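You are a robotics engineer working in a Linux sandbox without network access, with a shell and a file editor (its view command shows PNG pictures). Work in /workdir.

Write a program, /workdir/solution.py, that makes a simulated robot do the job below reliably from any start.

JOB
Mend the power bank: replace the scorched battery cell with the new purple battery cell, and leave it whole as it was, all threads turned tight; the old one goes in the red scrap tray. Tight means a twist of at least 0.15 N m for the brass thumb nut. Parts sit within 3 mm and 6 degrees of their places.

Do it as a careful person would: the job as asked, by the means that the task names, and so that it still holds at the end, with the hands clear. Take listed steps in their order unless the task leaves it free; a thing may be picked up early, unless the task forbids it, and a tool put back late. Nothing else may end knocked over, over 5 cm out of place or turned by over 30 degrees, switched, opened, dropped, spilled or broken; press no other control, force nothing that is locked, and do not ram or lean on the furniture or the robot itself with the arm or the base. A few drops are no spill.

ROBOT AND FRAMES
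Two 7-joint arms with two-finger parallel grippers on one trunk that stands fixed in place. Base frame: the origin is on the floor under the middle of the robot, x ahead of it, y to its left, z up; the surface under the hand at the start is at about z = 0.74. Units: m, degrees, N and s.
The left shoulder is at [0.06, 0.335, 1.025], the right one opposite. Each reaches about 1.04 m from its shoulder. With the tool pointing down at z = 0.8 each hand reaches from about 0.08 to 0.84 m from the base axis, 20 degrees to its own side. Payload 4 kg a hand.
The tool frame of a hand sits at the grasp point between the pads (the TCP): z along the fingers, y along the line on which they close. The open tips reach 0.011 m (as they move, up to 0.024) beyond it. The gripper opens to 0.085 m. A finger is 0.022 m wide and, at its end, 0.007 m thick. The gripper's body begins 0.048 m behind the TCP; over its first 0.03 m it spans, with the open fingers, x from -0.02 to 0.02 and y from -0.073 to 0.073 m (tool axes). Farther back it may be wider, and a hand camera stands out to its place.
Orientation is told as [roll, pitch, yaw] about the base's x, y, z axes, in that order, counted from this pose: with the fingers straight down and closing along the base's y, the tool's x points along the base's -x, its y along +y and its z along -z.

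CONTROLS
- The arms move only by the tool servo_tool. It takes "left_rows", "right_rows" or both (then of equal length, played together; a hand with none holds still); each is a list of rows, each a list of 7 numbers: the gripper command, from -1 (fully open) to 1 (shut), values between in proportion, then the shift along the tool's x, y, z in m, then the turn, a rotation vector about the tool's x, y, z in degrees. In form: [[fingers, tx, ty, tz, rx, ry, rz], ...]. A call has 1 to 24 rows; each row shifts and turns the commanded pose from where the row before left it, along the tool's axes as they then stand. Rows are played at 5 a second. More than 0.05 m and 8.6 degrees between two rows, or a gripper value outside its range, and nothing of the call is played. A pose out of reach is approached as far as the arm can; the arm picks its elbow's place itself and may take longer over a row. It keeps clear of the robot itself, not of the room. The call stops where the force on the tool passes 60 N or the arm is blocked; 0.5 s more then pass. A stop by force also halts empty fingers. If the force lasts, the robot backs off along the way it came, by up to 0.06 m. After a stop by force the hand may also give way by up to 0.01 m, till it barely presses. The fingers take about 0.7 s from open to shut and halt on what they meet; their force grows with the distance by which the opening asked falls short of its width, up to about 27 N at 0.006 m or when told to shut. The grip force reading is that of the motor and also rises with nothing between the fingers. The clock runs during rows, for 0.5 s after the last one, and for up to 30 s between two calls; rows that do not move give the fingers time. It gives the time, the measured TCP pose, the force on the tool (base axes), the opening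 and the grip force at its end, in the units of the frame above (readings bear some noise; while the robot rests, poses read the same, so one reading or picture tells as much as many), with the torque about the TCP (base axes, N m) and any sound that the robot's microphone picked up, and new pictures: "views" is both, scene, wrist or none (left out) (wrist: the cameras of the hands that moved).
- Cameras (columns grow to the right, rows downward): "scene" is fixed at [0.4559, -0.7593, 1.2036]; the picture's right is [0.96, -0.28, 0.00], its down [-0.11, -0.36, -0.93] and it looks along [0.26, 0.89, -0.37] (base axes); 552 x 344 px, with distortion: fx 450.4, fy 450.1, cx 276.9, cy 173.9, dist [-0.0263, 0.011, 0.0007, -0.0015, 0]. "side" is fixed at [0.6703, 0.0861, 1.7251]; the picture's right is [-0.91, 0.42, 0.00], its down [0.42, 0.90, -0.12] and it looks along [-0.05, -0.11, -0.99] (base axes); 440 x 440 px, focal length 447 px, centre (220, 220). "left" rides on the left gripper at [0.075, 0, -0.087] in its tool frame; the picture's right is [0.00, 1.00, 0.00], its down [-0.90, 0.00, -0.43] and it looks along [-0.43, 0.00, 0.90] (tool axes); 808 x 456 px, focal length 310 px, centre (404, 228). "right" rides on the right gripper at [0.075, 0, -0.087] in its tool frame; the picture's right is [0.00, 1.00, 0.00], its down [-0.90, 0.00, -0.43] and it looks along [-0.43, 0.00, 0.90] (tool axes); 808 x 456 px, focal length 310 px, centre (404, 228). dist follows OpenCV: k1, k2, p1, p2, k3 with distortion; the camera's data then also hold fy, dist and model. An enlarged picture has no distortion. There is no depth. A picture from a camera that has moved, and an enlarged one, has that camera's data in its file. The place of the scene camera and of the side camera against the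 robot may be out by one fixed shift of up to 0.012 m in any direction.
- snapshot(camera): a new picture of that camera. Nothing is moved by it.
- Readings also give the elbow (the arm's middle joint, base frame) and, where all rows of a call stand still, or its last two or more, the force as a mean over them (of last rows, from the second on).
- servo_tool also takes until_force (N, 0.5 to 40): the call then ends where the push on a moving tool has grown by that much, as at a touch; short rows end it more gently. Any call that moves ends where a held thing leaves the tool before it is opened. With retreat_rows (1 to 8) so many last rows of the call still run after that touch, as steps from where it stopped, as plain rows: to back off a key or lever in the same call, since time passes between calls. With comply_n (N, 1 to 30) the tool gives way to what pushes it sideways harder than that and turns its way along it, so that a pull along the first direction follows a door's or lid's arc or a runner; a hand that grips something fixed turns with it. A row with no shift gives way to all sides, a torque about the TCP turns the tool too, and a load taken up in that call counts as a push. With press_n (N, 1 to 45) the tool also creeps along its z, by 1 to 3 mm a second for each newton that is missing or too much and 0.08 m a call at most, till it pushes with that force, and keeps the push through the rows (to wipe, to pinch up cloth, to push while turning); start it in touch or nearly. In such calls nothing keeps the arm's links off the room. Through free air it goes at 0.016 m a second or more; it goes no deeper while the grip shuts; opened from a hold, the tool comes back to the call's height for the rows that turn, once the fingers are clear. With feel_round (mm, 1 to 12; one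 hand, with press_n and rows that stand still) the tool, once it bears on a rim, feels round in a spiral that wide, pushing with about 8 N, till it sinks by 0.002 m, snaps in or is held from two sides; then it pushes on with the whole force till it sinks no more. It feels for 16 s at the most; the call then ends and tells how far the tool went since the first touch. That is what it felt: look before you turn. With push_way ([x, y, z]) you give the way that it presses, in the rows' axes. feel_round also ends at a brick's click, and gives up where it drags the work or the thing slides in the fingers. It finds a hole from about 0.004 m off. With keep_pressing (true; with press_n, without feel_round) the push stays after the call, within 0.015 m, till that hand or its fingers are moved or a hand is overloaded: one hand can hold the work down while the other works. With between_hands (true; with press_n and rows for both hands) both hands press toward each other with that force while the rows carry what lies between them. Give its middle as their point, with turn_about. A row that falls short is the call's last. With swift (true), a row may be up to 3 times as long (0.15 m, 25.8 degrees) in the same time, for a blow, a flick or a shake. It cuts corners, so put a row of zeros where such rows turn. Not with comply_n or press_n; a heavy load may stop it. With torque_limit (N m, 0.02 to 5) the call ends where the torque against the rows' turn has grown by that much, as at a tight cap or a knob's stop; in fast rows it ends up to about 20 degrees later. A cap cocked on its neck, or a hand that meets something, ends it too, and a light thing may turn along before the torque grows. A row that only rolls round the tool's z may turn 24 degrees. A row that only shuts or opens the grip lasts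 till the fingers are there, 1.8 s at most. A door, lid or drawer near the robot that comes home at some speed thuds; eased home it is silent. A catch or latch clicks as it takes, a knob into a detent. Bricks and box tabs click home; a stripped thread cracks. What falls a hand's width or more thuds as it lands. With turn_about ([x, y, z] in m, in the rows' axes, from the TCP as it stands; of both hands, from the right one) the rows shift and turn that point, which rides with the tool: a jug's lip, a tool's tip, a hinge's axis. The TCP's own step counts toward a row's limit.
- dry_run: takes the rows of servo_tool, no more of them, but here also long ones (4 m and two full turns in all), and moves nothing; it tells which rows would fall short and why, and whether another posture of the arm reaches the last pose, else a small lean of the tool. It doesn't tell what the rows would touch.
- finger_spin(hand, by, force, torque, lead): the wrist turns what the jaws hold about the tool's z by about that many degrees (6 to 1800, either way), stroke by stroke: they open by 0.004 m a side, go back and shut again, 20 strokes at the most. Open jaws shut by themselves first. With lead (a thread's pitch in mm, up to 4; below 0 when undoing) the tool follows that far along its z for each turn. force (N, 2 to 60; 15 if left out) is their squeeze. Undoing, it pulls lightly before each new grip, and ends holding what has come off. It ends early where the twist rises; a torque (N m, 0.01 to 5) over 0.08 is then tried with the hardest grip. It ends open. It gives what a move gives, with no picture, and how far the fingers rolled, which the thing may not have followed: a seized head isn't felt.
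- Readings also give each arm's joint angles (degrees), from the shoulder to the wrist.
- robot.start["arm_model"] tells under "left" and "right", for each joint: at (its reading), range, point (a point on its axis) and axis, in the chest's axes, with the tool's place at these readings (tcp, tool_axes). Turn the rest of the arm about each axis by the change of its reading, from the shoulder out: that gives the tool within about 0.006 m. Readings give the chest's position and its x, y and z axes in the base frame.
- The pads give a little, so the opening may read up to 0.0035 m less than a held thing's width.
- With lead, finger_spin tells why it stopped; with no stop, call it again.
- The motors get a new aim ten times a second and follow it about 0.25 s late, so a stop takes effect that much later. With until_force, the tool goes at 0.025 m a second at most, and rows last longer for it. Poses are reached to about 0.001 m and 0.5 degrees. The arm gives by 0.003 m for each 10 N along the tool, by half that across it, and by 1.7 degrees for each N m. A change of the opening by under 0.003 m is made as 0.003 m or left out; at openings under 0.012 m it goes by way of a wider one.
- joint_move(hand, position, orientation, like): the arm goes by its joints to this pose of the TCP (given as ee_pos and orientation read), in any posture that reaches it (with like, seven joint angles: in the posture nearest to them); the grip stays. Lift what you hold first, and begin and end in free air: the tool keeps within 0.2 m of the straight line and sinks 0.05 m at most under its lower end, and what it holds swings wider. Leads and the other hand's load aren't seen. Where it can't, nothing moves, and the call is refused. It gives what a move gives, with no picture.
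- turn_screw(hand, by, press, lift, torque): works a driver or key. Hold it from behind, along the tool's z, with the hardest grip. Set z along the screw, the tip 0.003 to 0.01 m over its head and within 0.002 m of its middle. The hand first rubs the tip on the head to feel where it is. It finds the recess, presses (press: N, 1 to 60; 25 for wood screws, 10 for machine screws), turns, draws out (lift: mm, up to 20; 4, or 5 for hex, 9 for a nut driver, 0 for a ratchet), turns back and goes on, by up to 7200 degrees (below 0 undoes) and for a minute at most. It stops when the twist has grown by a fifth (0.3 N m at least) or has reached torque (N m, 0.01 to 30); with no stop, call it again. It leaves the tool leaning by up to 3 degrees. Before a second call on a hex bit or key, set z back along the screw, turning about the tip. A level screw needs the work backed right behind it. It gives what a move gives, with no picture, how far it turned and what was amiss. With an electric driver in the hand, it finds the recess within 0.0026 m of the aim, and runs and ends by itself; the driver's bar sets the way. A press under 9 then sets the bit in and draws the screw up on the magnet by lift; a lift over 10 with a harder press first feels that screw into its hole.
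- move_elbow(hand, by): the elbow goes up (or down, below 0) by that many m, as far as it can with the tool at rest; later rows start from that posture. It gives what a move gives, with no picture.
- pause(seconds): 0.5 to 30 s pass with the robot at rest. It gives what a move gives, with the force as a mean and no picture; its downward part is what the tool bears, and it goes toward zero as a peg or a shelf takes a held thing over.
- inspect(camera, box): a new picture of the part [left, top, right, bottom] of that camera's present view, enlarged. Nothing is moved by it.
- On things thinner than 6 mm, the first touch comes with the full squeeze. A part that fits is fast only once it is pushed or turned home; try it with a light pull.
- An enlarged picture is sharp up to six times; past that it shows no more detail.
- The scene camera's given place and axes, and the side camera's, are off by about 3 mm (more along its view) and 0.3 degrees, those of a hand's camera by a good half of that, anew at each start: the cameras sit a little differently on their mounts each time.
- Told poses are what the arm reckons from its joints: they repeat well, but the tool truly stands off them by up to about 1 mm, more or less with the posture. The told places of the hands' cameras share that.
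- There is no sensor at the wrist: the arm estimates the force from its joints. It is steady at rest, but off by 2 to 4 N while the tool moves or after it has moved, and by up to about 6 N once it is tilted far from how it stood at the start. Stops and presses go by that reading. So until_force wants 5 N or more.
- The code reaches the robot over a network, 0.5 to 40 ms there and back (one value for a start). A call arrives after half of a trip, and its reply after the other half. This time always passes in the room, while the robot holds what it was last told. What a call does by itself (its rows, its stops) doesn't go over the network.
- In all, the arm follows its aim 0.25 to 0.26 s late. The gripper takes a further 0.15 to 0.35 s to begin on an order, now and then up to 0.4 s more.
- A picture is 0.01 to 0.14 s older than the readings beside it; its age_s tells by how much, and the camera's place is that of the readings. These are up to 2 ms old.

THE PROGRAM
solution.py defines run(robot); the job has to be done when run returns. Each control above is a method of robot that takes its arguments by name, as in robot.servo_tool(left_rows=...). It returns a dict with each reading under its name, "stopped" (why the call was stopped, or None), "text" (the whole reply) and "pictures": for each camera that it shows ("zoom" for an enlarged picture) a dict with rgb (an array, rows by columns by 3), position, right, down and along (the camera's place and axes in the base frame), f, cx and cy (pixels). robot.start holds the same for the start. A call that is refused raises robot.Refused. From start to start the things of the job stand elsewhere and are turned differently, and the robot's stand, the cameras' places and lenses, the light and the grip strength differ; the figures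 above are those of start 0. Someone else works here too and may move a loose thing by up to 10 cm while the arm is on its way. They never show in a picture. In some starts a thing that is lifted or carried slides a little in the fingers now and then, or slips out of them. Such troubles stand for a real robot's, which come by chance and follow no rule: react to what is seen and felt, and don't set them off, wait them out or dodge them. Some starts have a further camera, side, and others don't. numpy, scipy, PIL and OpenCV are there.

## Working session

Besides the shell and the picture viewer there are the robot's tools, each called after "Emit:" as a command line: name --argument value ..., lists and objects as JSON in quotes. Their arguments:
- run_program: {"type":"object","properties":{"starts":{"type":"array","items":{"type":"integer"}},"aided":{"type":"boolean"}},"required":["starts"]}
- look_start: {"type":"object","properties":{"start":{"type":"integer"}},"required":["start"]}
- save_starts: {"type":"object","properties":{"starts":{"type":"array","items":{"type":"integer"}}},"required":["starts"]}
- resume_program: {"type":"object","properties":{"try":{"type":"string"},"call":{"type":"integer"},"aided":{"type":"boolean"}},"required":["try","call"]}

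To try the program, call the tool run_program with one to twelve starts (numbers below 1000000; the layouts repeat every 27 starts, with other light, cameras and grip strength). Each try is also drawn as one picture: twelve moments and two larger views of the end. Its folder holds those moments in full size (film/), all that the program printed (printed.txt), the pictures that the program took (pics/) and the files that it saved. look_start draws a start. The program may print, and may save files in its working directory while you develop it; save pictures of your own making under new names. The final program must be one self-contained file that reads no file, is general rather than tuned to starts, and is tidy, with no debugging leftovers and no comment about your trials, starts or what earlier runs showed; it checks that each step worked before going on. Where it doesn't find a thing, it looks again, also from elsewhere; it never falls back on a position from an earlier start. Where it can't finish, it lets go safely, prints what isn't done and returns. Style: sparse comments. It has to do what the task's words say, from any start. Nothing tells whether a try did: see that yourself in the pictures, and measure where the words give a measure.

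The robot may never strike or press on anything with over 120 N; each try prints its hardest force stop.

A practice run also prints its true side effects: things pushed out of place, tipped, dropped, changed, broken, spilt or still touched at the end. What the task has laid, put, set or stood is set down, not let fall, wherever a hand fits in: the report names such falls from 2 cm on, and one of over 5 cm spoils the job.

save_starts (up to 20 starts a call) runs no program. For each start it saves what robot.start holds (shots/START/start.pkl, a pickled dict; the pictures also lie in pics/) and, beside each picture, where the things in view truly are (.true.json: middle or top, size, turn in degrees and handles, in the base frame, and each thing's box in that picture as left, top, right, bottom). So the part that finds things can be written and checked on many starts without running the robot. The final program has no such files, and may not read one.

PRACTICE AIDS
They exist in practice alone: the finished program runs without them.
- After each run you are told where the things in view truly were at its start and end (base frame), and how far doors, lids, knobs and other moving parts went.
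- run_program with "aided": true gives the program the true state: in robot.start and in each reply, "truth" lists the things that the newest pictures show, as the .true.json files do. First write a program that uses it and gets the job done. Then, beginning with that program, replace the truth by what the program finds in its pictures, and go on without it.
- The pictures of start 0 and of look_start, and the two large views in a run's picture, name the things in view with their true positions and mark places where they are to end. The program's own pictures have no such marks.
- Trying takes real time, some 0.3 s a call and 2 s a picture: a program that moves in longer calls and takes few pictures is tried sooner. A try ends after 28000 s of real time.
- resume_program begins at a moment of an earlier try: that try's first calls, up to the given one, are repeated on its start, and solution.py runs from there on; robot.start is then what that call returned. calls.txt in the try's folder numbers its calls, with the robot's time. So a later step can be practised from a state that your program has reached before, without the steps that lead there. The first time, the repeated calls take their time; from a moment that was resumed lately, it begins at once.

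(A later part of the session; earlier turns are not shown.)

```bash
cd /workdir && cat src/e_*.py src/f_*.py
```

```text
# ---------------------------------------------------------------- hands

ARM_LENGTH, HAND_LENGTH = 0.73, 0.3095
WORKING_YAWS = (62, 298)  # the wrist's roll ends near a yaw of 0, so the hands turn by way of 180
WIDE_OPEN = 85


def tool_pose(position, yaw, lean=(0, 0, 0)):
    return pose(position, Rotation.from_rotvec(lean).as_matrix()) @ turn(Z, yaw) @ DOWN


def attitude(T):
    """A tool's yaw (0 to 360) and its lean (a rotation vector)."""
    axis = np.cross(-Z, T[:3, 2])
    lean = axis * np.arccos(np.clip(-T[2, 2], -1, 1)) / max(np.linalg.norm(axis), 1e-9)
    return yaw_of(Rotation.from_rotvec(-lean).as_matrix() @ T[:3, :3]) % 360, lean


def tips_on(T, yaw, lean, gap):
    """The tool pose that sets the lowest edge of the fingertips on a point."""
    edge = np.sign(lean) * (7 + 4 * np.sin(np.radians(abs(lean))))
    return T @ turn(Z, yaw) @ DOWN @ turn(Y, lean) @ shift(x=edge, z=-tip_reach(gap))


class Hand:
    def __init__(self, robot, name):
        self.robot, self.name, self.side = robot, name, 1 if name == "left" else -1
        self.shoulder = np.array([0.06, 0.335 * self.side, 1.025])
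        self.easy_yaw = 180 - 20 * self.side
        self.load = self.grip = self.held = self.other = None
        self.bracing = False
        self.read(robot.start)
        self.aim, self.opening = self.pose, WIDE_OPEN
        picture = robot.start["pictures"][name]
        axes = Rotation.from_matrix(np.array([picture[k] for k in ("right", "down", "along")]).T).as_matrix()
        self.mount = inv(self.pose) @ pose(picture["position"], axes)

    def read(self, reply):
        axes = Rotation.from_euler("xyz", reply[self.name + "_orientation"], degrees=True).as_matrix()
        self.pose = pose(reply[self.name + "_ee_pos"], axes) @ DOWN
        self.gap = reply[self.name + "_finger_gap"] / MM
        self.force = np.array(reply[self.name + "_force"])
        self.roll = reply[self.name + "_joint angles"][6]
        self.stopped = reply["stopped"]
        if self.load:
            if self.gap < self.grip.width - 4 or "left the tool" in (self.stopped or ""):
                lost, self.load = self.load, None
                self.aim, lost.astray = self.pose, True
                raise Setback(f"the {lost.name} slipped from the fingers")
            self.load.pose = self.pose @ self.held

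    def call(self, control, **arguments):
        try:
            reply = getattr(self.robot, control)(**arguments)
        except self.robot.Refused as refusal:
            self.aim = self.pose
            raise Setback(f"{control} was refused: {refusal}") from None
        self.read(reply)
        if self.stopped or "out of reach" in reply["text"] or control in ("joint_move", "finger_spin"):
            self.aim = self.pose
        return reply

    def stretch(self, T, offsets=0):
        """How far the wrist is from the shoulder."""
        return np.linalg.norm(T[:3, 3] + offsets - HAND_LENGTH * T[:3, 2] - self.shoulder, axis=-1)

    def can_work_at(self, T, offsets=0):
        return (WORKING_YAWS[0] < attitude(T)[0] < WORKING_YAWS[1]) & (self.stretch(raised(T, 55), offsets) < ARM_LENGTH)

    def yaw(self):
        """The tool's yaw, counted on past 0 and 360 as the wrist has rolled."""
        by_roll = self.easy_yaw - self.side * self.roll
        return by_roll + wrap(attitude(self.aim)[0] - by_roll)

    def way(self, start, end, fractions):
        (yaw0, lean0), (yaw1, lean1) = attitude(start), attitude(end)
        if abs(wrap(yaw1 - yaw0)) < 5:
            yaw0 = yaw1 + wrap(yaw0 - yaw1)
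        elif start is self.aim:
            yaw0 = self.yaw()
        return [tool_pose(start[:3, 3] + s * (end - start)[:3, 3], yaw0 + s * (yaw1 - yaw0), lean0 + s * (lean1 - lean0))
                for s in fractions]

    def play(self, poses, **options):
        """Go through poses. Returns whether the arm ran to the end."""
        for i in range(0, len(poses), 24):
            rows = []
            for T in poses[i:i + 24]:
                step, self.aim = untwist(inv(self.aim) @ T), T
                rows.append([float(v) for v in (1 - 2 * self.opening / WIDE_OPEN, *step[:3], *np.degrees(step[3:]))])
            self.call("servo_tool", **{self.name + "_rows": rows}, **options)
            if self.stopped:
                return False
        return True

    def move(self, *waypoints, stride=None):
        poses, start, stride = [], self.aim, stride or (28 if self.load else 45)
        for end in waypoints:
            fine = self.way(start, end, np.linspace(0, 1, 9))
            turned = sum(np.degrees(np.linalg.norm(untwist(inv(a) @ b)[3:])) for a, b in zip(fine, fine[1:]))
            n = int(np.ceil(max(distance(start, end) / stride, turned / 8)))
            steps = np.r_[0.4, np.ones(n), 0.3]
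            if distance(start, end) > 0.2 or turned > 0.1:
                poses += self.way(start, end, np.cumsum(steps) / steps.sum())
                start = end
        if not self.play(poses):
            raise Setback(f"the {self.name} arm was stopped: {self.stopped}")

    def rise(self, mm, stride=None):
        self.move(raised(self.aim, mm), stride=stride)

    def settle(self, target, degrees=0.4):
        """Move to a pose and work off the steady part of what the readings say is left."""
        self.move(target)
        for gain in (0.8, 0.5, 0.35):
            error = np.clip(untwist(inv(self.pose) @ target), -spread(8, 3), spread(8, 3))
            error[3:] *= np.degrees(np.abs(error[3:])) > (0.4, 0.4, degrees)
            if np.linalg.norm(error[:2]) < 0.4 * MM and not error[3:].any():
                break
            self.play([self.aim @ twist(gain * error)] * 2)
            self.aim = target
        if distance(self.pose, target) > 4:
            raise Setback(f"the {self.name} hand does not reach its place")

    def feel(self, target, force=6):
        """Creep straight toward a pose. Returns whether something was touched on the way."""
        length = distance(self.aim, target)
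        left = np.r_[np.arange(length - 5, 10, -5), np.arange(min(length - 1, 10), 0, -2), 0]
        return not self.play(self.way(self.aim, target, 1 - left / max(length, 1e-6)), until_force=force)

    def lower(self, target, force=6):
        """Go down till the hand bears on something. Returns how far (mm) it stays above the target."""
        self.feel(raised(target, -2 - 0.6 * force), force)
        return height_over(self.pose, target)

    def open(self, opening):
        self.load = None
        if opening != self.opening:
            self.opening = opening
            self.play([self.aim])

    def shut(self):
        self.opening = 0
        self.play([self.aim])

    def take(self, part, grip):
        self.load, self.grip, self.held = part, grip, inv(grip.tool)
        part.seated = False

    def twirl(self, degrees, pitch=0, **options):
        """Turn about the tool's axis, clockwise from above, following a thread. Returns whether it ran freely."""
        n = int(np.ceil(abs(degrees) / 16))
        return self.play([self.aim @ shift(z=pitch * a / 360) @ turn(Z, a) for a in np.linspace(0, degrees, n + 1)[1:]],
                         **options)

    def body(self):
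        things = [(finger_shape(round(self.gap)), self.pose)]
        return things + ([(self.load.shape, self.load.pose)] if self.load else [])

    def look(self, point=None, size=None):
        """A picture from the hand's camera, enlarged round a point so that size (mm) fits in."""
        if point is None:
            picture = self.robot.snapshot(camera=self.name)["pictures"][self.name]
        else:
            wide = self.robot.start["pictures"][self.name]
            q = apply(inv(self.pose @ self.mount), point)
            frame = np.array(wide["rgb"].shape[1::-1])
            half = frame / 2 * np.clip(wide["f"] * size * MM / q[2] / frame[1], 0.18, 1)
            centre = np.clip(q[:2] / q[2] * wide["f"] + (wide["cx"], wide["cy"]), half, frame - half)
            box = [int(round(v)) for v in (*(centre - half), *(centre + half))]
            picture = self.robot.inspect(camera=self.name, box=box)["pictures"]["zoom"]
        return View(picture, self.pose @ self.mount, self.body()[:1] + self.other.body())

    def calibrate(self):
        """Correct the camera's place on the hand by where it sees the open fingertips."""
        self.open(WIDE_OPEN)
        view = self.look(apply(self.pose, -8 * MM * X), 80)
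        view.camera, view.blockers = self.mount, []
        shape = fingertip_shape(self.gap)
        fits = [fit(shape, pose(self.mount[:3, 2] * depth * MM), [view], 5, 0, spread(4, 0.15))
                for depth in np.arange(-6, 7, 1.5)]
        T, score = max(fits, key=lambda result: result[1])
        if score > 0.8:
            self.mount = inv(T) @ self.mount
        return score > 0.8


# ---------------------------------------------------------------- things and ways to grip them

Grip = collections.namedtuple("Grip", "cost hand tool width opening")  # tool: the TCP in the part's frame


class Thing:
    sure = 0.5  # the score from which a fit counts

    def __init__(self, name, shape, symmetry=180):
        self.name, self.shape, self.symmetry = name, shape, symmetry
        self.pose = self.seat = None
        self.seated = self.astray = False
        self.rest_z = -shape.bounds()[0][2] / MM
        self.span = 2 * np.linalg.norm(shape.bounds()[1][:2]) / MM

    def outline(self):
        return block(*(np.array(self.shape.bounds()).T / MM))

    def tidy(self, T, up=Z):
        return T


class Part(Thing):
    """A thing that comes off the bank.

    seat: its pose in the bank's frame; travel: how far above that it first meets the bank;
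    pinch: the point between the pads; room: how far the fingers may go below that point.
    """

    yaws, leans, along = (90, 270), (0, -5, 5, -10, 10), 0

    def __init__(self, name, shape, seat, travel, width, pinch_z, room, symmetry=360):
        super().__init__(name, shape, symmetry)
        self.seat, self.travel, self.width, self.pinch_z, self.room = seat, travel, width, pinch_z, room
        self.opening, self.seated, self.misses = width + 11, True, 0

    def tool(self, yaw, lean=0, roll=0, along=None, width=None, opening=None):
        """The TCP in the part's frame, leant about the line of closing and rolled about the part's y."""
        a, r = np.radians([abs(lean), abs(roll)])
        aside = 5.5 * min(1, abs(lean) / 40)
        room = (self.room - ((opening or self.opening) / 2 + 7) * np.sin(r)) / np.cos(r)
        depth = min(5.5, (room - (11 - aside) * np.sin(a)) / np.cos(a))
        return (shift(y=self.along if along is None else along, z=self.pinch_z) @ turn(Y, roll) @ turn(Z, yaw) @ DOWN
                @ turn(Y, lean) @ shift(x=np.sign(lean) * aside, z=depth - tip_reach(width or self.width)))

    def grips(self, hands):
        return [Grip(0.3 * abs(lean) + 0.5 * (yaw == 90), hand, self.tool(yaw, lean), self.width, self.opening)
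                for hand in hands for yaw in self.yaws for lean in self.leans]

    def awkward_grips(self, hands):
        return self.grips(hands)

    def is_home(self, T):
        """Whether a pose in the bank's frame is the seat."""
        return distance(T, self.seat) < 3 and abs(yaw_of(inv(self.seat) @ T)) < 4 and tilt_of(T) < 2.5


class Board(Part):
    yaws, leans = (0, 180), (0, -4, 4)


class Nut(Part):
    yaws, leans, untouched = range(0, 360, 30), (0,), True

    def grips(self, hands):
        grips = [Grip(0, hand, self.tool(yaw), self.width, self.opening) for hand in hands for yaw in self.yaws]
        return [g._replace(cost=abs(attitude(self.pose @ g.tool)[0] - 180) / 60) for g in grips]

    def is_home(self, T):
        return distance(T, self.seat) < THREAD_LENGTH + 2


class Cell(Part):
    LENGTH = 64

    def __init__(self, name, colour):
        super().__init__(name, cell_shape(colour), None, 19, 18.4, 0, 7.6)
        self.seated, self.rest_z, self.opening = False, CELL_RADIUS, 28

    def grips(self, hands, leans=(0, -6, 6, -12, 12, -18, 18, -24, 24)):
        return [Grip(0.1 * abs(lean), hand, self.tool(yaw, lean), self.width, self.opening)
                for hand in hands for yaw in self.yaws for lean in leans]

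    def awkward_grips(self, hands):
        """Grips for a cell that lies far off or close to something."""
        grips = []
        for hand, yaw, lean in itertools.product(hands, (0, 90, 180, 270), range(-24, 55, 6)):
            if yaw in self.yaws:
                grips += [Grip(0.1 * abs(lean) + 0.2 * abs(roll) + 0.2 * abs(along) + 0.6 * (28 - opening), hand,
                               self.tool(yaw, lean, roll, along, opening=opening), self.width, opening)
                          for roll in (0, -7, 7, -13, 13) for along in (0, -12, 12) for opening in (28, 24)]
            else:
                grips += [Grip(2 + 0.1 * abs(lean) + 0.6 * (76 - opening), hand,
                               self.tool(yaw, lean, width=self.LENGTH), self.LENGTH, opening) for opening in (76, 72)]
        return grips

    def tidy(self, T, up=Z):
        """The same pose, rolled about the cell's axis so that its z points up."""
        up = T[:3, :3].T @ up
        return T @ turn(Y, np.degrees(np.arctan2(up[0], up[2])))
```

```bash
cd /workdir && cat src/g_*.py
```

```text
# ---------------------------------------------------------------- the bench: what is where, and how to get about

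LYING, LOOSE = spread((8, 8, 2.5), (0.3, 0.3, 8)), spread((8, 8, 4), (4, 4, 8))
MAP_HALF = 480
SURVEY = [(0, 0), (130, -130), (0, -230), (0, 230), (130, 130), (-110, 0), (250, -60), (130, -330), (130, 330)]


class Bench:
    def __init__(self, robot):
        self.robot = robot
        self.hands = self.left, self.right = Hand(robot, "left"), Hand(robot, "right")
        self.left.other, self.right.other = self.right, self.left
        self.mat, self.tray = Thing("mat", mat_shape()), Thing("tray", tray_shape())
        self.mat.rest_z, self.mat.symmetry = 0, 30
        self.bank, self.cradle = Thing("bank", base_shape(SLOTS)), Thing("cradle", cradle_shape())
        self.cover = Part("cover", cover_shape(), shift(z=PLATE_Z), 33, 40, 20, 5.5)
        self.cover.along = 12
        self.board = Board("board", board_shape(), shift(z=DIVIDER_Z + 6), 5, 26, 4, 1.8)
        self.retainer = Part("retainer", retainer_shape(), shift(z=DIVIDER_Z), 11, 24, 3, 2.6, 180)
        self.nuts = [Nut("nut", nut_shape(), shift(y=k * STUD_Y, z=NUT_Z), 5.5, 24.4, 8.5, 5.5, 30) for k in (-1, 1)]
        self.cells = self.old_cell, self.new_cell = Cell("scorched cell", "brown"), Cell("new cell", "purple")
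        self.parts = [self.cover, self.retainer, self.board, *self.nuts, *self.cells]
        self.tray.sure = self.old_cell.sure = 0.35
        self.filled, self.spots, self.blocked, self.last_survey = SLOTS, {}, [], None

    # ------------------------------------------------------------ room

    def obstacles(self, *but):
        things = [self.bank, self.tray, self.cradle, *self.parts]
        held = [hand.load for hand in self.hands]
        return [t for t in things if t.pose is not None and not t.astray and t not in but and t not in held]

    def room(self, points, *but):
        """How close (mm) points come to the things on the bench."""
        return min(t.shape.gap_to(apply(inv(t.pose), points)).min() for t in self.obstacles(*but)) / MM

    def room_behind(self, points, part):
        """The same for the leaflet, which leans back behind the mat and may stand right behind a part."""
        q = apply(inv(self.mat.pose), points)
        foot = max(0.165, apply(inv(self.mat.pose) @ part.pose, part.shape.skin())[:, 0].max() + 4 * MM)
        return (foot + 0.35 * q[:, 2] - q[:, 0]).min() / MM

    def travel(self, hand, target):
        """Take a hand to a pose, as low as it can pass over everything."""
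        if not hand.other.bracing and not hand.other.load:
            self.retire(hand.other)
        self.cross(hand, target)

    def passing_height(self, hand, start, end):
        points = hand_points(round(hand.gap))
        if hand.load:
            points = np.vstack([points, apply(hand.held, hand.load.shape.skin())])
        n = 3 + int(distance(start, end) / 8 + abs(attitude(start)[0] - attitude(end)[0]) / 4)
        poses = np.array(hand.way(start, end, np.linspace(0, 1, n)))
        poses[:, 2, 3] = 0
        swept = np.vstack([apply(T, points) for T in poses])
        height = MAT_Z + 29 * MM - swept[:, 2].min()
        margin = 3 + 0.025 * hand.load.span if hand.load else 8
        for thing in self.obstacles():
            flat = apply(inv(levelled(thing.pose)), swept)[:, :2]
            for low, high in thing.shape.solids:
                over = ((flat > low[:2] - 7 * MM) & (flat < high[:2] + 7 * MM)).all(1)
                if over.any():
                    top = apply(thing.pose, list(itertools.product(*zip(low, high))))[:, 2].max()
                    height = max(height, top + margin * MM - swept[over, 2].min())
        return height

    def cross(self, hand, target):
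        height = max(self.passing_height(hand, hand.aim, target), hand.aim[2, 3] if hand.load else 0)
        hand.move(at_least(hand.aim, height))
        hand.move(at_least(target, height), target)

    def rest_pose(self, hand):
        return tool_pose((0.44, 0.4 * hand.side, 0.98), 180)

    def retire(self, hand):
        if distance(hand.aim, self.rest_pose(hand)) > 20:
            self.cross(hand, self.rest_pose(hand))

    # ------------------------------------------------------------ finding things

    def outermost(self, thing):
        """The closed bank is known by its cover."""
        return self.cover if thing is self.bank and self.cover.seated else thing

    def looks(self, thing):
        shape = thing.shape
        for part in (self.retainer, self.board):
            if thing is self.bank and part.seated:
                shape = shape.carrying(part.shape, part.seat[:3, 3])
        return shape

    def in_the_way(self, thing, T):
        """What may hide a thing that stands at a pose."""
        things = self.obstacles(thing) + [hand.load for hand in self.hands if hand.load not in (None, thing)]
        if thing is not self.outermost(self.bank):
            return [(t.shape, t.pose) for t in things]
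        bank, on_it = (T, self.cells) if thing is self.bank else (T @ inv(thing.seat), self.nuts)
        return ([(t.shape, t.pose) for t in things if t is not self.bank and not t.seated]
                + [(p.shape, bank @ p.seat) for p in on_it if p.seated])

    def place_bank(self, T):
        self.bank.pose = T
        for part in self.parts:
            if part.seated:
                part.pose = T @ part.seat

    def on_bank(self, T):
        return self.bank.pose is not None and (np.abs((inv(self.bank.pose) @ T)[:2, 3]) < (0.022, 0.136)).all()

    def rested(self, thing, T):
        """A seen pose, set exactly on what bears the thing where that is plain."""
        on_mat = self.mat.pose is None or (np.abs((inv(self.mat.pose) @ T)[:2, 3]) < (0.127, 0.262)).all()
        z = thing.pose[2, 3] if thing.seated else (MAT_Z if on_mat else TABLE_Z) + thing.rest_z * MM
        plain = abs(T[2, 3] - z) < 3 * MM and tilt_of(T) < 3 and (thing.seated or not self.on_bank(T))
        return level(*T[:2, 3], z, yaw_of(T)) if plain or thing in (self.mat, self.bank) else T

    def note(self, thing, T):
        if thing is self.outermost(self.bank):
            self.place_bank(self.rested(self.bank, T if thing is self.bank else T @ inv(thing.seat)))
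        else:
            thing.pose = self.rested(thing, thing.tidy(T))
        thing.astray = False

    def sight(self, thing, views, guess=None):
        """Look for a thing close to where it is thought to be. Returns its pose as the camera has it, or None."""
        shown = self.outermost(thing)
        guess = shown.pose if guess is None else guess
        loose = isinstance(shown, Cell) or shown.astray or tilt_of(guess) > 2
        T, score = fit(self.looks(shown), guess, views, 9, 15 if shown.span < 80 else 4, LOOSE if loose else LYING,
                       others=self.in_the_way(shown, guess))
        if score < shown.sure:
            return None
        self.note(shown, T)
        return T if shown is thing else T @ inv(shown.seat)

    def expect(self, thing, views):
        T = self.sight(thing, views)
        if T is None:
            raise Setback(f"the {thing.name} is not where it was")
        return T

    def survey(self, point, height=0.33):
        """A picture from high above a point, with the hand that took it."""
        hand = min((h for h in self.hands if not h.load and not h.bracing),
                   key=lambda h: np.linalg.norm(point - h.shoulder))
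        outward = np.cross(point - hand.shoulder, Z)
        for lean in np.radians(np.arange(12, 60, 4)):
            T = tool_pose((0, 0, 0), 180, lean * outward / np.linalg.norm(outward))
            T[:3, 3] = np.r_[point[:2], MAT_Z] - apply(T @ hand.mount, (0, -0.2 * height, height))
            if hand.stretch(T) < ARM_LENGTH - 0.02:
                break
        if self.last_survey is None or self.last_survey[0] is not hand.aim or distance(hand.aim, T) > 60:
            self.travel(hand, T)
            hand.open(WIDE_OPEN)
            self.last_survey = hand.aim, hand.look()
        return hand, self.last_survey[1]

    def find(self, thing, needed=True):
        """Look for a thing all over the bench, from one place after another."""
        thing, self.spots = self.outermost(thing), {}
        middle = level(0.65, 0, MAT_Z) if self.mat.pose is None else self.mat.pose
        points = [apply(middle, np.r_[p, 0] * MM) for p in SURVEY[:None if needed else 3]]
        if thing.pose is not None:
            points.insert(0, thing.pose[:3, 3])
        heights = [thing.seat[2, 3] / MM if thing.seated else thing.rest_z]
        if thing.astray and thing.seat is not None:
            heights += [thing.seat[2, 3] / MM + k * thing.travel for k in (0, 0.5, 1)]
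        taken = [nut.pose[:3, 3] for nut in self.nuts if nut is not thing and thing in self.nuts]
        if thing is self.new_cell:
            taken = [apply(self.bank.pose, (0, (slot + y) * MM, 0)) for slot in self.filled for y in (-20, 0, 20)]
        yaw = 0 if thing.pose is None else yaw_of(thing.pose)
        for point in points:
            view = self.survey(point)[1]
            for z in heights:
                guess = level(*point[:2], MAT_Z + z * MM, yaw)
                T = fit(self.looks(thing), guess, [view], 270, thing.symmetry / 2, LYING, taken=taken)[0]
                if (view.colour_match(thing.shape, T) or 0) > 0.55 and self.confirm(thing, T):
                    return
        if needed:
            raise Failed(f"the {thing.name} is nowhere to be seen")

    def confirm(self, thing, T):
        """Take a closer look at what may be the thing."""
        hand, view = self.survey(T[:3, 3])
        T = fit(self.looks(thing), T, [view], 20, 5, LYING)[0]
        if self.sight(thing, [hand.look(T[:3, 3], thing.span + 30) if thing.span < 150 else view], T) is None:
            return False
        if thing.seat is not None and not thing.seated:
            thing.seated = thing.is_home(inv(self.bank.pose) @ thing.pose)
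            self.place_bank(self.bank.pose)
        return True

    # ------------------------------------------------------------ places on the mat

    def room_map(self, shapes):
        """Signed distances from the shapes' footprints, on a mm grid round the mat's middle."""
        free = np.ones((2 * MAP_HALF, 2 * MAP_HALF), np.uint8)
        for shape, T in shapes:
            corners = apply(inv(self.mat.pose) @ T, shape.corners())[:, 1::-1] / MM + MAP_HALF
            cv2.fillConvexPoly(free, cv2.convexHull(corners.astype(np.int32)), 0)
        return cv2.distanceTransform(free, cv2.DIST_L2, 3) - cv2.distanceTransform(1 - free, cv2.DIST_L2, 3)

    def places(self, part, grips, finger_map, part_map):
        """Rows of merit, x, y and yaw for places on the mat where a part can be handled with these grips."""
        grid = np.array([(x, y) for x in range(-114, 115, 4) for y in range(-248, 249, 8)])
        low, high = np.array(part.shape.bounds()) / MM
        overhang = np.r_[-4, np.clip(high[1] - 60, -4, 25), 0]
        footing = np.array(list(itertools.product(*zip(low + overhang, high - overhang)))) * MM
        area = np.array([(x, y, 0) for x in np.linspace(low[0], high[0], 3)
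                         for y in np.linspace(low[1], high[1], 3 + int(high[1] / 8))]) * MM
        now, rows = inv(self.mat.pose) @ part.pose, []
        for yaw in range(0, 360, 45):
            T = turn(Z, yaw) @ shift(z=part.rest_z)
            spots = grid[(np.abs(grid) + np.abs(apply(T, footing))[:, :2].max(0) / MM < (125, 260)).all(1)]
            for grip in grips:
                spots = spots[grip.hand.can_work_at(self.mat.pose @ T @ grip.tool, spots @ self.mat.pose[:3, :2].T * MM)]
            fingers = np.vstack([apply(T @ grip.tool, hand_points(grip.opening)) for grip in grips])
            merit = -0.025 * np.linalg.norm(spots - now[:2, 3] / MM, axis=1) - 0.015 * abs(wrap(yaw - yaw_of(now)))
            for points, room in ((fingers[fingers[:, 2] < 42 * MM], finger_map), (apply(T, area), part_map)):
                cells = np.unique(np.round(points[:, :2] / MM).astype(int), axis=0) + spots[:, None] + MAP_HALF
                gap = room[cells[..., 0], cells[..., 1]].min(1)
                merit += np.minimum(gap, 13) - 4 * np.maximum(4 - gap, 0)
            rows.append(np.c_[merit, spots, np.full(len(spots), yaw)])
        return np.vstack(rows)

    def on_mat(self, part, row):
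        return self.mat.pose @ shift(row[1], row[2], part.rest_z) @ turn(Z, row[3])

    def finger_zone(self, grip, T):
        """The room that the open fingers take at a part."""
        tip, half = tip_reach(grip.width), grip.opening / 2 + 13
        return block(both(14), both(half), (tip - 60, tip)), T @ grip.tool

    def surroundings(self, *but):
        things = [(t.outline(), t.pose) for t in self.obstacles(*but)] + self.blocked
        zones = [(block(both(36), both(140), (0, 50)), self.bank.pose)] + [zone for _, zone in self.spots.values()]
        if self.new_cell in self.obstacles(*but):
            zones.append((block(both(30), both(40), both(20)), self.new_cell.pose))
        return things, zones

    def arrange(self, parts, things, zones, breadth=9):
        """Places for several parts at once: their total merit, and each one's pose and finger zone."""
        if not parts:
            return 0, {}
        part, choices, maps = parts[0], {}, (self.room_map(things), self.room_map(things + zones))
        for hand, yaw in itertools.product(self.hands, (180,) if part in self.nuts else (90, 180, 270)):
            grips = [g for g in part.grips([hand]) if hand.can_work_at(part.pose @ g.tool)
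                     and abs(attitude(part.pose @ g.tool)[0] - yaw) < 45
                     and (part not in self.nuts or hand is self.worker_for(part))]
            for grip in sorted(grips, key=lambda g: g.cost)[:1]:
                rows = self.places(part, [grip], *maps)
                for row in rows[np.argsort(rows[:, 0])[-400:]] - (grip.cost, 0, 0, 0):
                    region = row[1] // 60, row[2] // 80, row[3] % 180
                    choices[region] = max(choices.get(region, (row, grip)), (row, grip), key=lambda c: c[0][0])
        best = -np.inf, {}
        for row, grip in sorted(choices.values(), key=lambda c: -c[0][0])[:breadth]:
            T = self.on_mat(part, row)
            zone = self.finger_zone(grip, T)
            total, rest = self.arrange(parts[1:], things + [(part.outline(), T)], zones + [zone], max(1, breadth // 3))
            if row[0] + total > best[0]:
                best = row[0] + total, {part: (T, zone), **rest}
        return best

    def worker_for(self, nut):
        return self.left if nut.seat[1, 3] > 0 else self.right
```

```bash
cd /workdir && cat src/h_*.py
```

```text
# ---------------------------------------------------------------- handling parts

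HOVER = 50
NUDGES = ((0, 0), (0, 0), (0, 0), (0, 0.9), (0, 0), (0, -0.9), (0, 0), (0.9, 0), (0, 0), (-0.9, 0))


class Handling(Bench):
    def merit(self, hand, tool, opening, part):
        """How well a hand fits in at a part: at most 8, below 0 where it does not."""
        if not hand.can_work_at(tool):
            return -np.inf
        points = np.vstack([apply(tool @ shift(z=-back), hand_points(opening)) for back in (0, 10, 25, HOVER)])
        bank = [self.bank, *(p for p in self.parts if p.seated)] if part.seated else []
        gap = min(self.room(points, part, *bank), self.room_behind(points, part))
        return min(gap, 8) - 3 * max(2 - gap, 0) - 40 * max(hand.stretch(tool) - 0.66, 0) - hand.stretch(tool)

    def choose_grip(self, part, grips):
        """The best grip with its merit; the merit is below 0 if none of them is free."""
        best, choice = (-np.inf, None), (-np.inf, None)
        for grip in sorted(grips, key=lambda g: g.cost):
            if 8 - grip.cost < best[0]:
                break
            merit = self.merit(grip.hand, part.pose @ grip.tool, grip.opening, part)
            if merit - grip.cost > best[0]:
                best, choice = (merit - grip.cost, grip), (merit, grip)
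        return choice

    def two_views(self, hand, thing, T):
        """A whole picture, and an enlarged one of a thing's place."""
        middle = T[:3, 3] + hand.pose[:3, 0] * 0.025 * (thing.span > 150)
        return [hand.look(), hand.look(middle, np.clip(1.5 * thing.span, 70, 130))]

    def close_views(self, hand, thing):
        if thing.span < 150:
            return [hand.look(thing.pose[:3, 3], thing.span + 45)]
        return [hand.look()] if thing is self.cover else self.two_views(hand, thing, thing.pose)

    def close_on(self, part, grips):
        """Look at a part from close by and shut the fingers on it. Returns the grip."""
        grip = self.choose_grip(part, grips)[1]
        if grip is None:
            raise Failed(f"the {part.name} is out of reach")
        hand = grip.hand
        hand.open(grip.opening)
        self.travel(hand, part.pose @ grip.tool @ shift(z=-HOVER))
        thing = self.bank if part.seated and part not in self.nuts else part
        before = part.pose
        self.expect(thing, self.close_views(hand, self.outermost(thing)))
        if part in self.nuts:
            part.pose = part.pose @ turn(Z, yaw_of(inv(part.pose) @ before))
        tool = part.pose @ grip.tool
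        hand.settle(tool @ shift(z=-25))
        if hand.feel(tool) and distance(hand.pose, tool) > 3.5:
            raise Setback(f"something is in the fingers' way at the {part.name}")
        hand.shut()
        if abs(hand.gap - grip.width) > 3:
            raise Setback(f"the fingers missed the {part.name}")
        return grip

    def pick(self, part, grips):
        grip = self.close_on(part, grips)
        grip.hand.take(part, grip)
        grip.hand.held = part.tidy(grip.hand.held, -Z)
        return grip.hand

    def let_go(self, hand):
        if hand.opening == 0:
            hand.open(min(hand.grip.opening if hand.load else round(hand.gap) + 10, WIDE_OPEN))
        hand.bracing = False
        if hand.aim[2, 3] < MAT_Z + 0.09:
            hand.rise(HOVER)

    def set_down(self, hand, T):
        """Put the held part down at a pose and see that it lies there."""
        part, tool = hand.load, T @ inv(hand.held)
        self.travel(hand, at_least(raised(tool, 12), self.passing_height(hand, tool, tool)))
        if hand.lower(tool) > 8:
            self.blocked.append((part.outline(), T))
            raise Setback(f"something is in the way of the {part.name}")
        self.let_go(hand)
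        self.spots.pop(part, None)
        part.pose = pose(np.r_[part.pose[:2, 3], T[2, 3]], T[:3, :3])
        if self.sight(part, self.close_views(hand, part)) is None:
            part.astray = True
            raise Setback(f"the {part.name} does not lie where it was put")

    def plan_places(self):
        waiting = [p for p in (self.cover, self.retainer, self.board, *self.nuts) if p.seated]
        self.spots = {}
        self.spots = self.arrange(waiting, *self.surroundings())[1]

    def park(self, hand, later=()):
        """Put the held part on a free place of the mat, from where one of the later grips can take it."""
        part = hand.load
        grip = hand.grip._replace(tool=inv(hand.held))
        planned = self.spots.pop(part, None)
        if planned and not later and hand.can_work_at(planned[0] @ grip.tool):
            return self.set_down(hand, planned[0])
        things, zones = self.surroundings()
        maps = self.room_map(things), self.room_map(things + zones)
        rows = np.vstack([self.places(part, [grip, other], *maps) - (other.cost, 0, 0, 0) for other in later or [grip]])
        if not len(rows):
            raise Failed(f"there is no room for the {part.name}")
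        self.set_down(hand, self.on_mat(part, rows[rows[:, 0].argmax()]))

    def grip_for(self, part, seat):
        """A grip with which a part can be put at a pose; one that lies awkwardly is first laid on the mat."""
        def fitting():
            return [g for g in part.grips(self.hands) if g.hand.can_work_at(seat() @ g.tool)]

        if self.choose_grip(part, fitting())[0] < 0:
            self.park(self.pick(part, part.awkward_grips(self.hands)), fitting())
        grip = self.choose_grip(part, fitting())[1]
        if grip is None:
            raise Setback(f"the {part.name} cannot be brought to its place from where it lies")
        return grip

    def take_bearings(self, part, grip):
        """Measure the bank with the empty hand, from the very pose in which it will bring the part.

        Returns the part's place, and the camera's error there.
        """
        hand = grip.hand
        hand.open(grip.opening)
        self.travel(hand, raised(self.bank.pose @ part.seat @ grip.tool, part.travel + 9))
        views = self.two_views(hand, part, self.bank.pose @ part.seat)
        seen = self.expect(self.bank, views)
        play = self.stud_offset(part, seen, views[1]) if part in self.nuts else np.eye(4)
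        return self.bank.pose @ play @ part.seat, self.bank.pose @ inv(seen)

    def stud_offset(self, nut, bank, view):
        """The cover has play on the studs, so the stud itself is looked for."""
        foot = bank @ shift(y=nut.seat[1, 3] / MM, z=NUT_Z)
        T, score = fit(stud_shape(), foot, [view], 2.5, 0, spread((1.5, 1.5, 0.01), 0.01))
        return pose((inv(foot) @ T)[:3, 3]) if score > 0.5 and distance(T, foot) < 2.5 else np.eye(4)

    def check_hold(self, hand, error):
        """Measure how the part sits in the fingers."""
        part, is_nut = hand.load, hand.load in self.nuts
        closing = np.abs(hand.held[1, :3]) > 0.7
        slack = spread(np.where(closing, 1.5, 4), np.where(closing, 6, 1.5) + 10 * Z * is_nut)
        views = self.two_views(hand, part, part.pose)[::-1]
        fits = []
        for tilt in (0, -5, 5, -10, 10):
            guess = hand.pose @ turn(Y, tilt) @ hand.held
            fits.append(fit(part.shape, guess, views, 7, 15 if is_nut else 3, slack))
            if fits[-1][1] > 0.75:
                break
        T, score = max(fits, key=lambda result: result[1])
        if score < part.sure:
            raise Setback(f"the {part.name} does not sit well in the fingers")
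        hand.held = part.tidy(inv(hand.pose) @ error @ T, -Z)

    def bring_home(self, part, seat=None, resting=0):
        """Fetch a part and lower it till it rests that high (mm) over its seat. Returns the hand and its pose at the seat."""
        grip = self.grip_for(part, seat or (lambda: self.bank.pose @ part.seat))
        place, error = self.take_bearings(part, grip)
        hand = self.pick(part, [grip])
        self.travel(hand, raised(place @ inv(hand.held), part.travel + 9))
        self.check_hold(hand, error)
        for _ in range(2):
            tool = pose(place[:3, :2] @ NUDGES[part.misses % len(NUDGES)] * MM) @ place @ inv(hand.held)
            hand.move(at_least(tool, hand.aim[2, 3]))
            hand.settle(raised(tool, part.travel + 3), 0.2 if part is self.cover else 0.4)
            height = hand.lower(raised(tool, resting))
            if -3 - resting < height < 2.4:
                return hand, tool
            part.misses += 1
            hand.move(raised(tool, part.travel + 9 + 0.05 * part.span), stride=8)
            self.check_hold(hand, error)
        raise Setback(f"the {part.name} does not go into its place")

    def leave_seated(self, hand):
        part = hand.load
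        self.let_go(hand)
        part.seated = True
        self.place_bank(self.bank.pose)

    def off_seat(self, part, hand):
        """How far (mm) the part is seen from its seat at its worst corner."""
        views, is_nut = self.two_views(hand, part, part.pose), part in self.nuts
        T, score = fit(part.shape, part.pose, views[::-1], 6, 15 if is_nut else 4, LYING if is_nut else LOOSE,
                       others=[(self.bank.shape, self.bank.pose)] if part is self.new_cell else ())
        bank = self.sight(self.bank, views)
        if score < part.sure or bank is None:
            return np.inf
        corners = np.zeros((1, 3)) if is_nut else part.shape.corners()
        return np.linalg.norm(apply(part.tidy(T), corners) - apply(bank @ part.seat, corners), axis=1).max() / MM

    def check_seat(self, part, hand, felt_right=True):
        if not felt_right or self.off_seat(part, hand) > 2.9 + part.span / 110:
            part.seated, part.astray = False, True
            raise Setback(f"the {part.name} does not sit right")


# ---------------------------------------------------------------- the job

STROKE = 300
ON_CLIPS = 7
READY_POSTURE = [0, 30, 0, 80, 0, 70, 0]


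class Job(Handling):
    def get_ready(self):
        for hand in self.hands:
            hand.call("joint_move", hand=hand.name, position=self.rest_pose(hand)[:3, 3].tolist(),
                      orientation=[0, 0, 180], like=READY_POSTURE)
        for hand in self.hands:
            for x, y in ((0.7, 0.2), (0.75, 0.1), (0.65, 0.3), (0.75, 0.35)):
                self.travel(hand, tool_pose((x, y * hand.side, 1.0), 180, np.radians(-25) * Y))
                if hand.calibrate():
                    break
        for thing in (self.mat, self.bank, self.tray, self.new_cell):
            self.find(thing)
        self.find(self.cradle, needed=False)

    def review(self):
        """See where everything is now."""
        self.last_survey = None
        things = [t for t in (self.bank, self.tray, self.cradle, *self.parts) if t.pose is not None and not t.seated]
        view = self.survey(self.mat.pose[:3, 3])[1]
        for thing in sorted(things, key=lambda t: not t.astray):
            if thing.astray or self.sight(thing, [view]) is None:
                self.find(thing, needed=thing is not self.cradle)
        self.spots, self.blocked = {}, []

    def recover(self):
        for hand in self.hands:
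            if not hand.load:
                self.let_go(hand)
        for hand in self.hands:
            if hand.load:
                self.park(hand)
        if self.new_cell.pose is not None:
            self.review()

    # ------------------------------------------------------------ nuts

    def hold_nut(self, nut):
        """One hand steadies the bank by its cover, the other grips the nut."""
        worker = self.worker_for(nut)
        self.close_on(self.cover, [Grip(0.1 * abs(lean + 5), worker.other,
                                        self.cover.tool(180 - 90 * worker.side, lean, along=-85 * worker.side),
                                        self.cover.width, self.cover.opening) for lean in (0, -5, -10)])
        worker.other.bracing = True
        return self.close_on(nut, nut.grips([worker]))

    def run_nut(self, hand, nut, degrees, **options):
        """Turn the nut along the free part of its thread in long strokes, clockwise above 0."""
        way, left = np.sign(degrees), abs(degrees)
        while left > 1:
            stroke = min(left, STROKE / 2 + way * (hand.yaw() - hand.easy_yaw))
            left = left - stroke if hand.twirl(way * stroke, PITCH, **options) else 0
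            hand.open(nut.opening)
            hand.twirl(-way * (min(STROKE / 2, left) - way * (hand.yaw() - hand.easy_yaw)))
            hand.shut()

    def spin(self, hand, degrees, **options):
        reply = hand.call("finger_spin", hand=hand.name, by=degrees, lead=np.sign(degrees) * PITCH, **options)
        hand.opening = round(hand.gap) if hand.gap > hand.grip.width + 4 else 0
        return reply

    def unscrew(self, nut):
        if nut.seated:
            if not self.spots:
                self.plan_places()
            grip = self.hold_nut(nut)
            hand, hand.grip = grip.hand, grip
            if nut.untouched:
                nut.untouched = False
                self.run_nut(hand, nut, -360 * (THREAD_LENGTH / PITCH - 0.8))
            for _ in range(5):
                self.spin(hand, -720)
                if hand.opening == 0:
                    break
            if hand.opening or hand.feel(raised(hand.aim, 14), 12):
                raise Setback("the nut does not come off")
            hand.take(nut, grip)
            self.let_go(hand.other)
            self.park(hand)
        else:
            self.take_off(nut)

    def screw_on(self, nut):
        end = np.sign(nut.seat[1, 3])

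        def on_stud():
            nut.seat = shift(y=end * STUD_Y, z=NUT_Z + THREAD_LENGTH) @ turn(Z, yaw_of(inv(self.bank.pose) @ nut.pose))
            return self.bank.pose @ nut.seat

        if nut.seated:
            self.unscrew(nut)
        self.leave_seated(self.bring_home(nut, on_stud)[0])
        grip = self.hold_nut(nut)
        hand, hand.grip = grip.hand, grip
        self.run_nut(hand, nut, 360 * (THREAD_LENGTH / PITCH - 1.4), torque_limit=0.4)
        tight = any("torque asked for" in (self.spin(hand, 1080, torque=0.25)["stopped"] or "") for _ in range(3))
        self.let_go(hand)
        nut.seat = shift(y=end * STUD_Y, z=NUT_Z)
        self.place_bank(self.bank.pose)
        self.check_seat(nut, hand, tight)
        self.let_go(hand.other)

    # ------------------------------------------------------------ cover, board and retainer

    def take_off(self, part):
        if part.seated and not self.spots:
            self.plan_places()
        if part.seated or self.bank.outline().gap_to(apply(inv(self.bank.pose) @ part.pose, part.shape.skin())).min() < 0.012:
            grips = part.grips(self.hands)
            if part in self.spots:
                grips = [g for g in grips if g.hand.can_work_at(self.spots[part][0] @ g.tool)] or grips
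            was_seated = part.seated
            hand = self.pick(part, grips)
            if was_seated:
                hand.rise(part.travel + 2, stride=5)
            self.park(hand)

    def put_on(self, part):
        if not part.seated:
            hand = self.bring_home(part)[0]
            self.leave_seated(hand)
            self.check_seat(part, hand)

    # ------------------------------------------------------------ cells

    def find_scorched_cell(self):
        hand, view = self.survey(self.bank.pose[:3, 3], 0.2)
        self.expect(self.bank, [view])
        wrapper = np.array([(x, y, CELL_Z + 7) for x in (-4, -2, 2, 4) for y in range(-18, 19, 3)]) * MM
        purple = [view.share("purple", apply(self.bank.pose @ shift(y=slot), wrapper)) for slot in SLOTS]
        if sorted(purple)[1] < 2 * min(purple) + 0.2:
            raise Setback("no cell stands out as scorched")
        slot = SLOTS[np.argmin(purple)]
        self.filled = tuple(s for s in SLOTS if s != slot)
        self.bank.shape = base_shape(self.filled)
        marks = [np.array([(MARK_X, slot + k * MARK_Y + y, MARK_Z) for y in (-1.5, 0, 1.5)]) * MM for k in (-1, 1)]
        red = [view.share("red", apply(self.bank.pose, mark)) for mark in marks]
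        self.old_cell.seat = shift(y=slot, z=CELL_Z)
        self.new_cell.seat = self.old_cell.seat @ turn(Z, 180 * (red[1] > red[0] + 0.5)) @ shift(y=0.4)
        self.old_cell.seated = True
        self.place_bank(self.bank.pose)

    def press_bank(self, hand):
        """Hold the bank down by its rim, with the fingers astride the cell next to the scorched one."""
        def tool():
            rim = self.bank.pose @ shift(y=self.old_cell.seat[1, 3] / MM + 55 * hand.side, z=PLATE_Z)
            return tips_on(rim, 180 - 90 * hand.side, 42, 29)

        hand.open(29)
        self.travel(hand, raised(tool(), HOVER))
        self.expect(self.bank, [hand.look()])
        hand.settle(raised(tool(), 22))
        if hand.lower(tool()) > 4:
            raise Setback("the fingers do not get down to the bank's rim")
        hand.rise(-4, stride=2)
        hand.bracing = True

    def in_slot(self, cell):
        """Whether the clips may have hold of a cell."""
        T = inv(self.bank.pose @ cell.seat) @ cell.pose
        return (np.abs(T[:3, 3]) < (0.005, 0.012, 0.014)).all() and abs(T[1, 1]) > 0.93

    def pull_cell(self, cell):
        hand = self.right if cell.seat[1, 3] < -0.01 else self.left
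        self.retire(hand)
        self.press_bank(hand.other)
        yaw = 180 + 90 * hand.side * np.sign((inv(self.bank.pose) @ cell.pose)[1, 1])
        self.pick(cell, [Grip(0.1 * abs(lean), hand, cell.tool(yaw, lean), cell.width, cell.opening)
                         for lean in (-6, -12, -18)])
        try:
            hand.rise(cell.travel + 3, stride=2.5)
        except Setback:
            hand.open(cell.opening)
            cell.astray = True
            raise
        self.let_go(hand.other)
        self.retire(hand.other)
        return hand

    def place_in_tray(self, hand, held):
        """The best pose for the scorched cell in the tray, or None."""
        cell, best = self.old_cell, (0, None)
        for y, yaw, roll in itertools.product((0, -10, 10, -18, 18), range(0, 360, 15), (0, -7, 7, -14, 14)):
            T = self.tray.pose @ shift(y=y, z=4 + cell.rest_z) @ turn(Z, yaw) @ turn(Y, roll)
            if hand.can_work_at(T @ inv(held)):
                gap = self.room(np.vstack([apply(T, cell.shape.skin()), apply(T @ inv(held), hand_points(cell.opening))]), cell)
                merit = min(gap, 8) - 0.1 * abs(roll) - 0.02 * abs(y) - 0.004 * abs(attitude(T @ inv(held))[0] - 180)
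                best = max(best, (merit, T), key=lambda b: b[0])
        return best[1]

    def scrap_cell(self):
        cell = self.old_cell
        if cell.seated or (np.abs((inv(self.tray.pose) @ cell.pose)[:3, 3]) > (0.03, 0.05, 0.02)).any():
            self.carry_to_tray(cell)
        self.parts.remove(cell)

    def carry_to_tray(self, cell):
        grips = [g for g in cell.grips(self.hands, (0, -12, 12)) if self.place_in_tray(g.hand, inv(g.tool)) is not None]
        hand = self.pull_cell(cell) if self.in_slot(cell) else self.pick(cell, grips or cell.awkward_grips(self.hands))
        T = self.place_in_tray(hand, hand.held)
        if T is None:
            self.park(hand, grips)
            raise Setback("the scorched cell needs another grip to reach the tray")
        self.travel(hand, raised(T @ inv(hand.held), 45))
        self.expect(self.tray, [hand.look()])
        T = self.place_in_tray(hand, hand.held)
        if T is None:
            raise Setback("the tray is out of reach")
        self.set_down(hand, T)

    def press_cell(self, hand, tool):
        """Press the cell into its clips with the shut fingertips. Returns whether it is felt to be down."""
        yaw, lean = attitude(tool)[0] - yaw_of(self.bank.pose), np.degrees(np.arcsin(tool[2, 0]))
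        top = tips_on(self.bank.pose @ shift(y=self.new_cell.seat[1, 3] / MM, z=CELL_Z + CELL_RADIUS), yaw, lean, 0)
        hand.move(raised(top, 20))
        hand.shut()
        down = any(hand.lower(top, force) < 2.2 for force in (25, 40))
        hand.rise(HOVER - 10)
        hand.open(self.new_cell.opening)
        return down

    def load_cell(self):
        cell = self.new_cell
        if not cell.seated:
            if self.in_slot(cell):
                self.park(self.pull_cell(cell))
            hand, tool = self.bring_home(cell, resting=ON_CLIPS)
            hand.lower(tool, 14)
            self.leave_seated(hand)
            self.check_seat(cell, hand, self.press_cell(hand, tool))

    # ------------------------------------------------------------ the whole

    def steps(self):
        inner = [self.cover, self.board, self.retainer]
        return [("look round", self.get_ready),
                *[("take a nut off", functools.partial(self.unscrew, nut)) for nut in self.nuts],
                *[(f"take the {p.name} off", functools.partial(self.take_off, p)) for p in inner],
                ("find the scorched cell", self.find_scorched_cell),
                ("put the scorched cell in the tray", self.scrap_cell),
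                ("put the new cell in", self.load_cell),
                *[(f"put the {p.name} back", functools.partial(self.put_on, p)) for p in inner[::-1]],
                *[("screw a nut on tight", functools.partial(self.screw_on, nut)) for nut in self.nuts]]

    def attempt(self, step):
        for tried in range(6):
            try:
                if tried:
                    self.recover()
                return step()
            except Setback as setback:
                print("Setback:", setback)
        raise Failed("too many setbacks")

    def stand_back(self):
        """Put down what is held and take the hands away."""
        for hand in sorted(self.hands, key=lambda h: h.load is not None):
            try:
                if hand.load:
                    self.park(hand)
            except (Setback, Failed):
                hand.feel(raised(hand.aim, -250))
            self.let_go(hand)
            self.retire(hand)


def run(robot):
    job = Job(robot)
    steps = job.steps()
    try:
        while steps:
            job.attempt(steps[0][1])
            steps.pop(0)
        print("Done: the new cell is in, the bank is shut tight and the scorched cell lies in the tray.")
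    except Failed as reason:
        print(f"Stopped: {reason}. Not done:", "; ".join(name for name, _ in steps))
    try:
        job.stand_back()
    except Setback as setback:
        print("The hands may not be clear:", setback)
```

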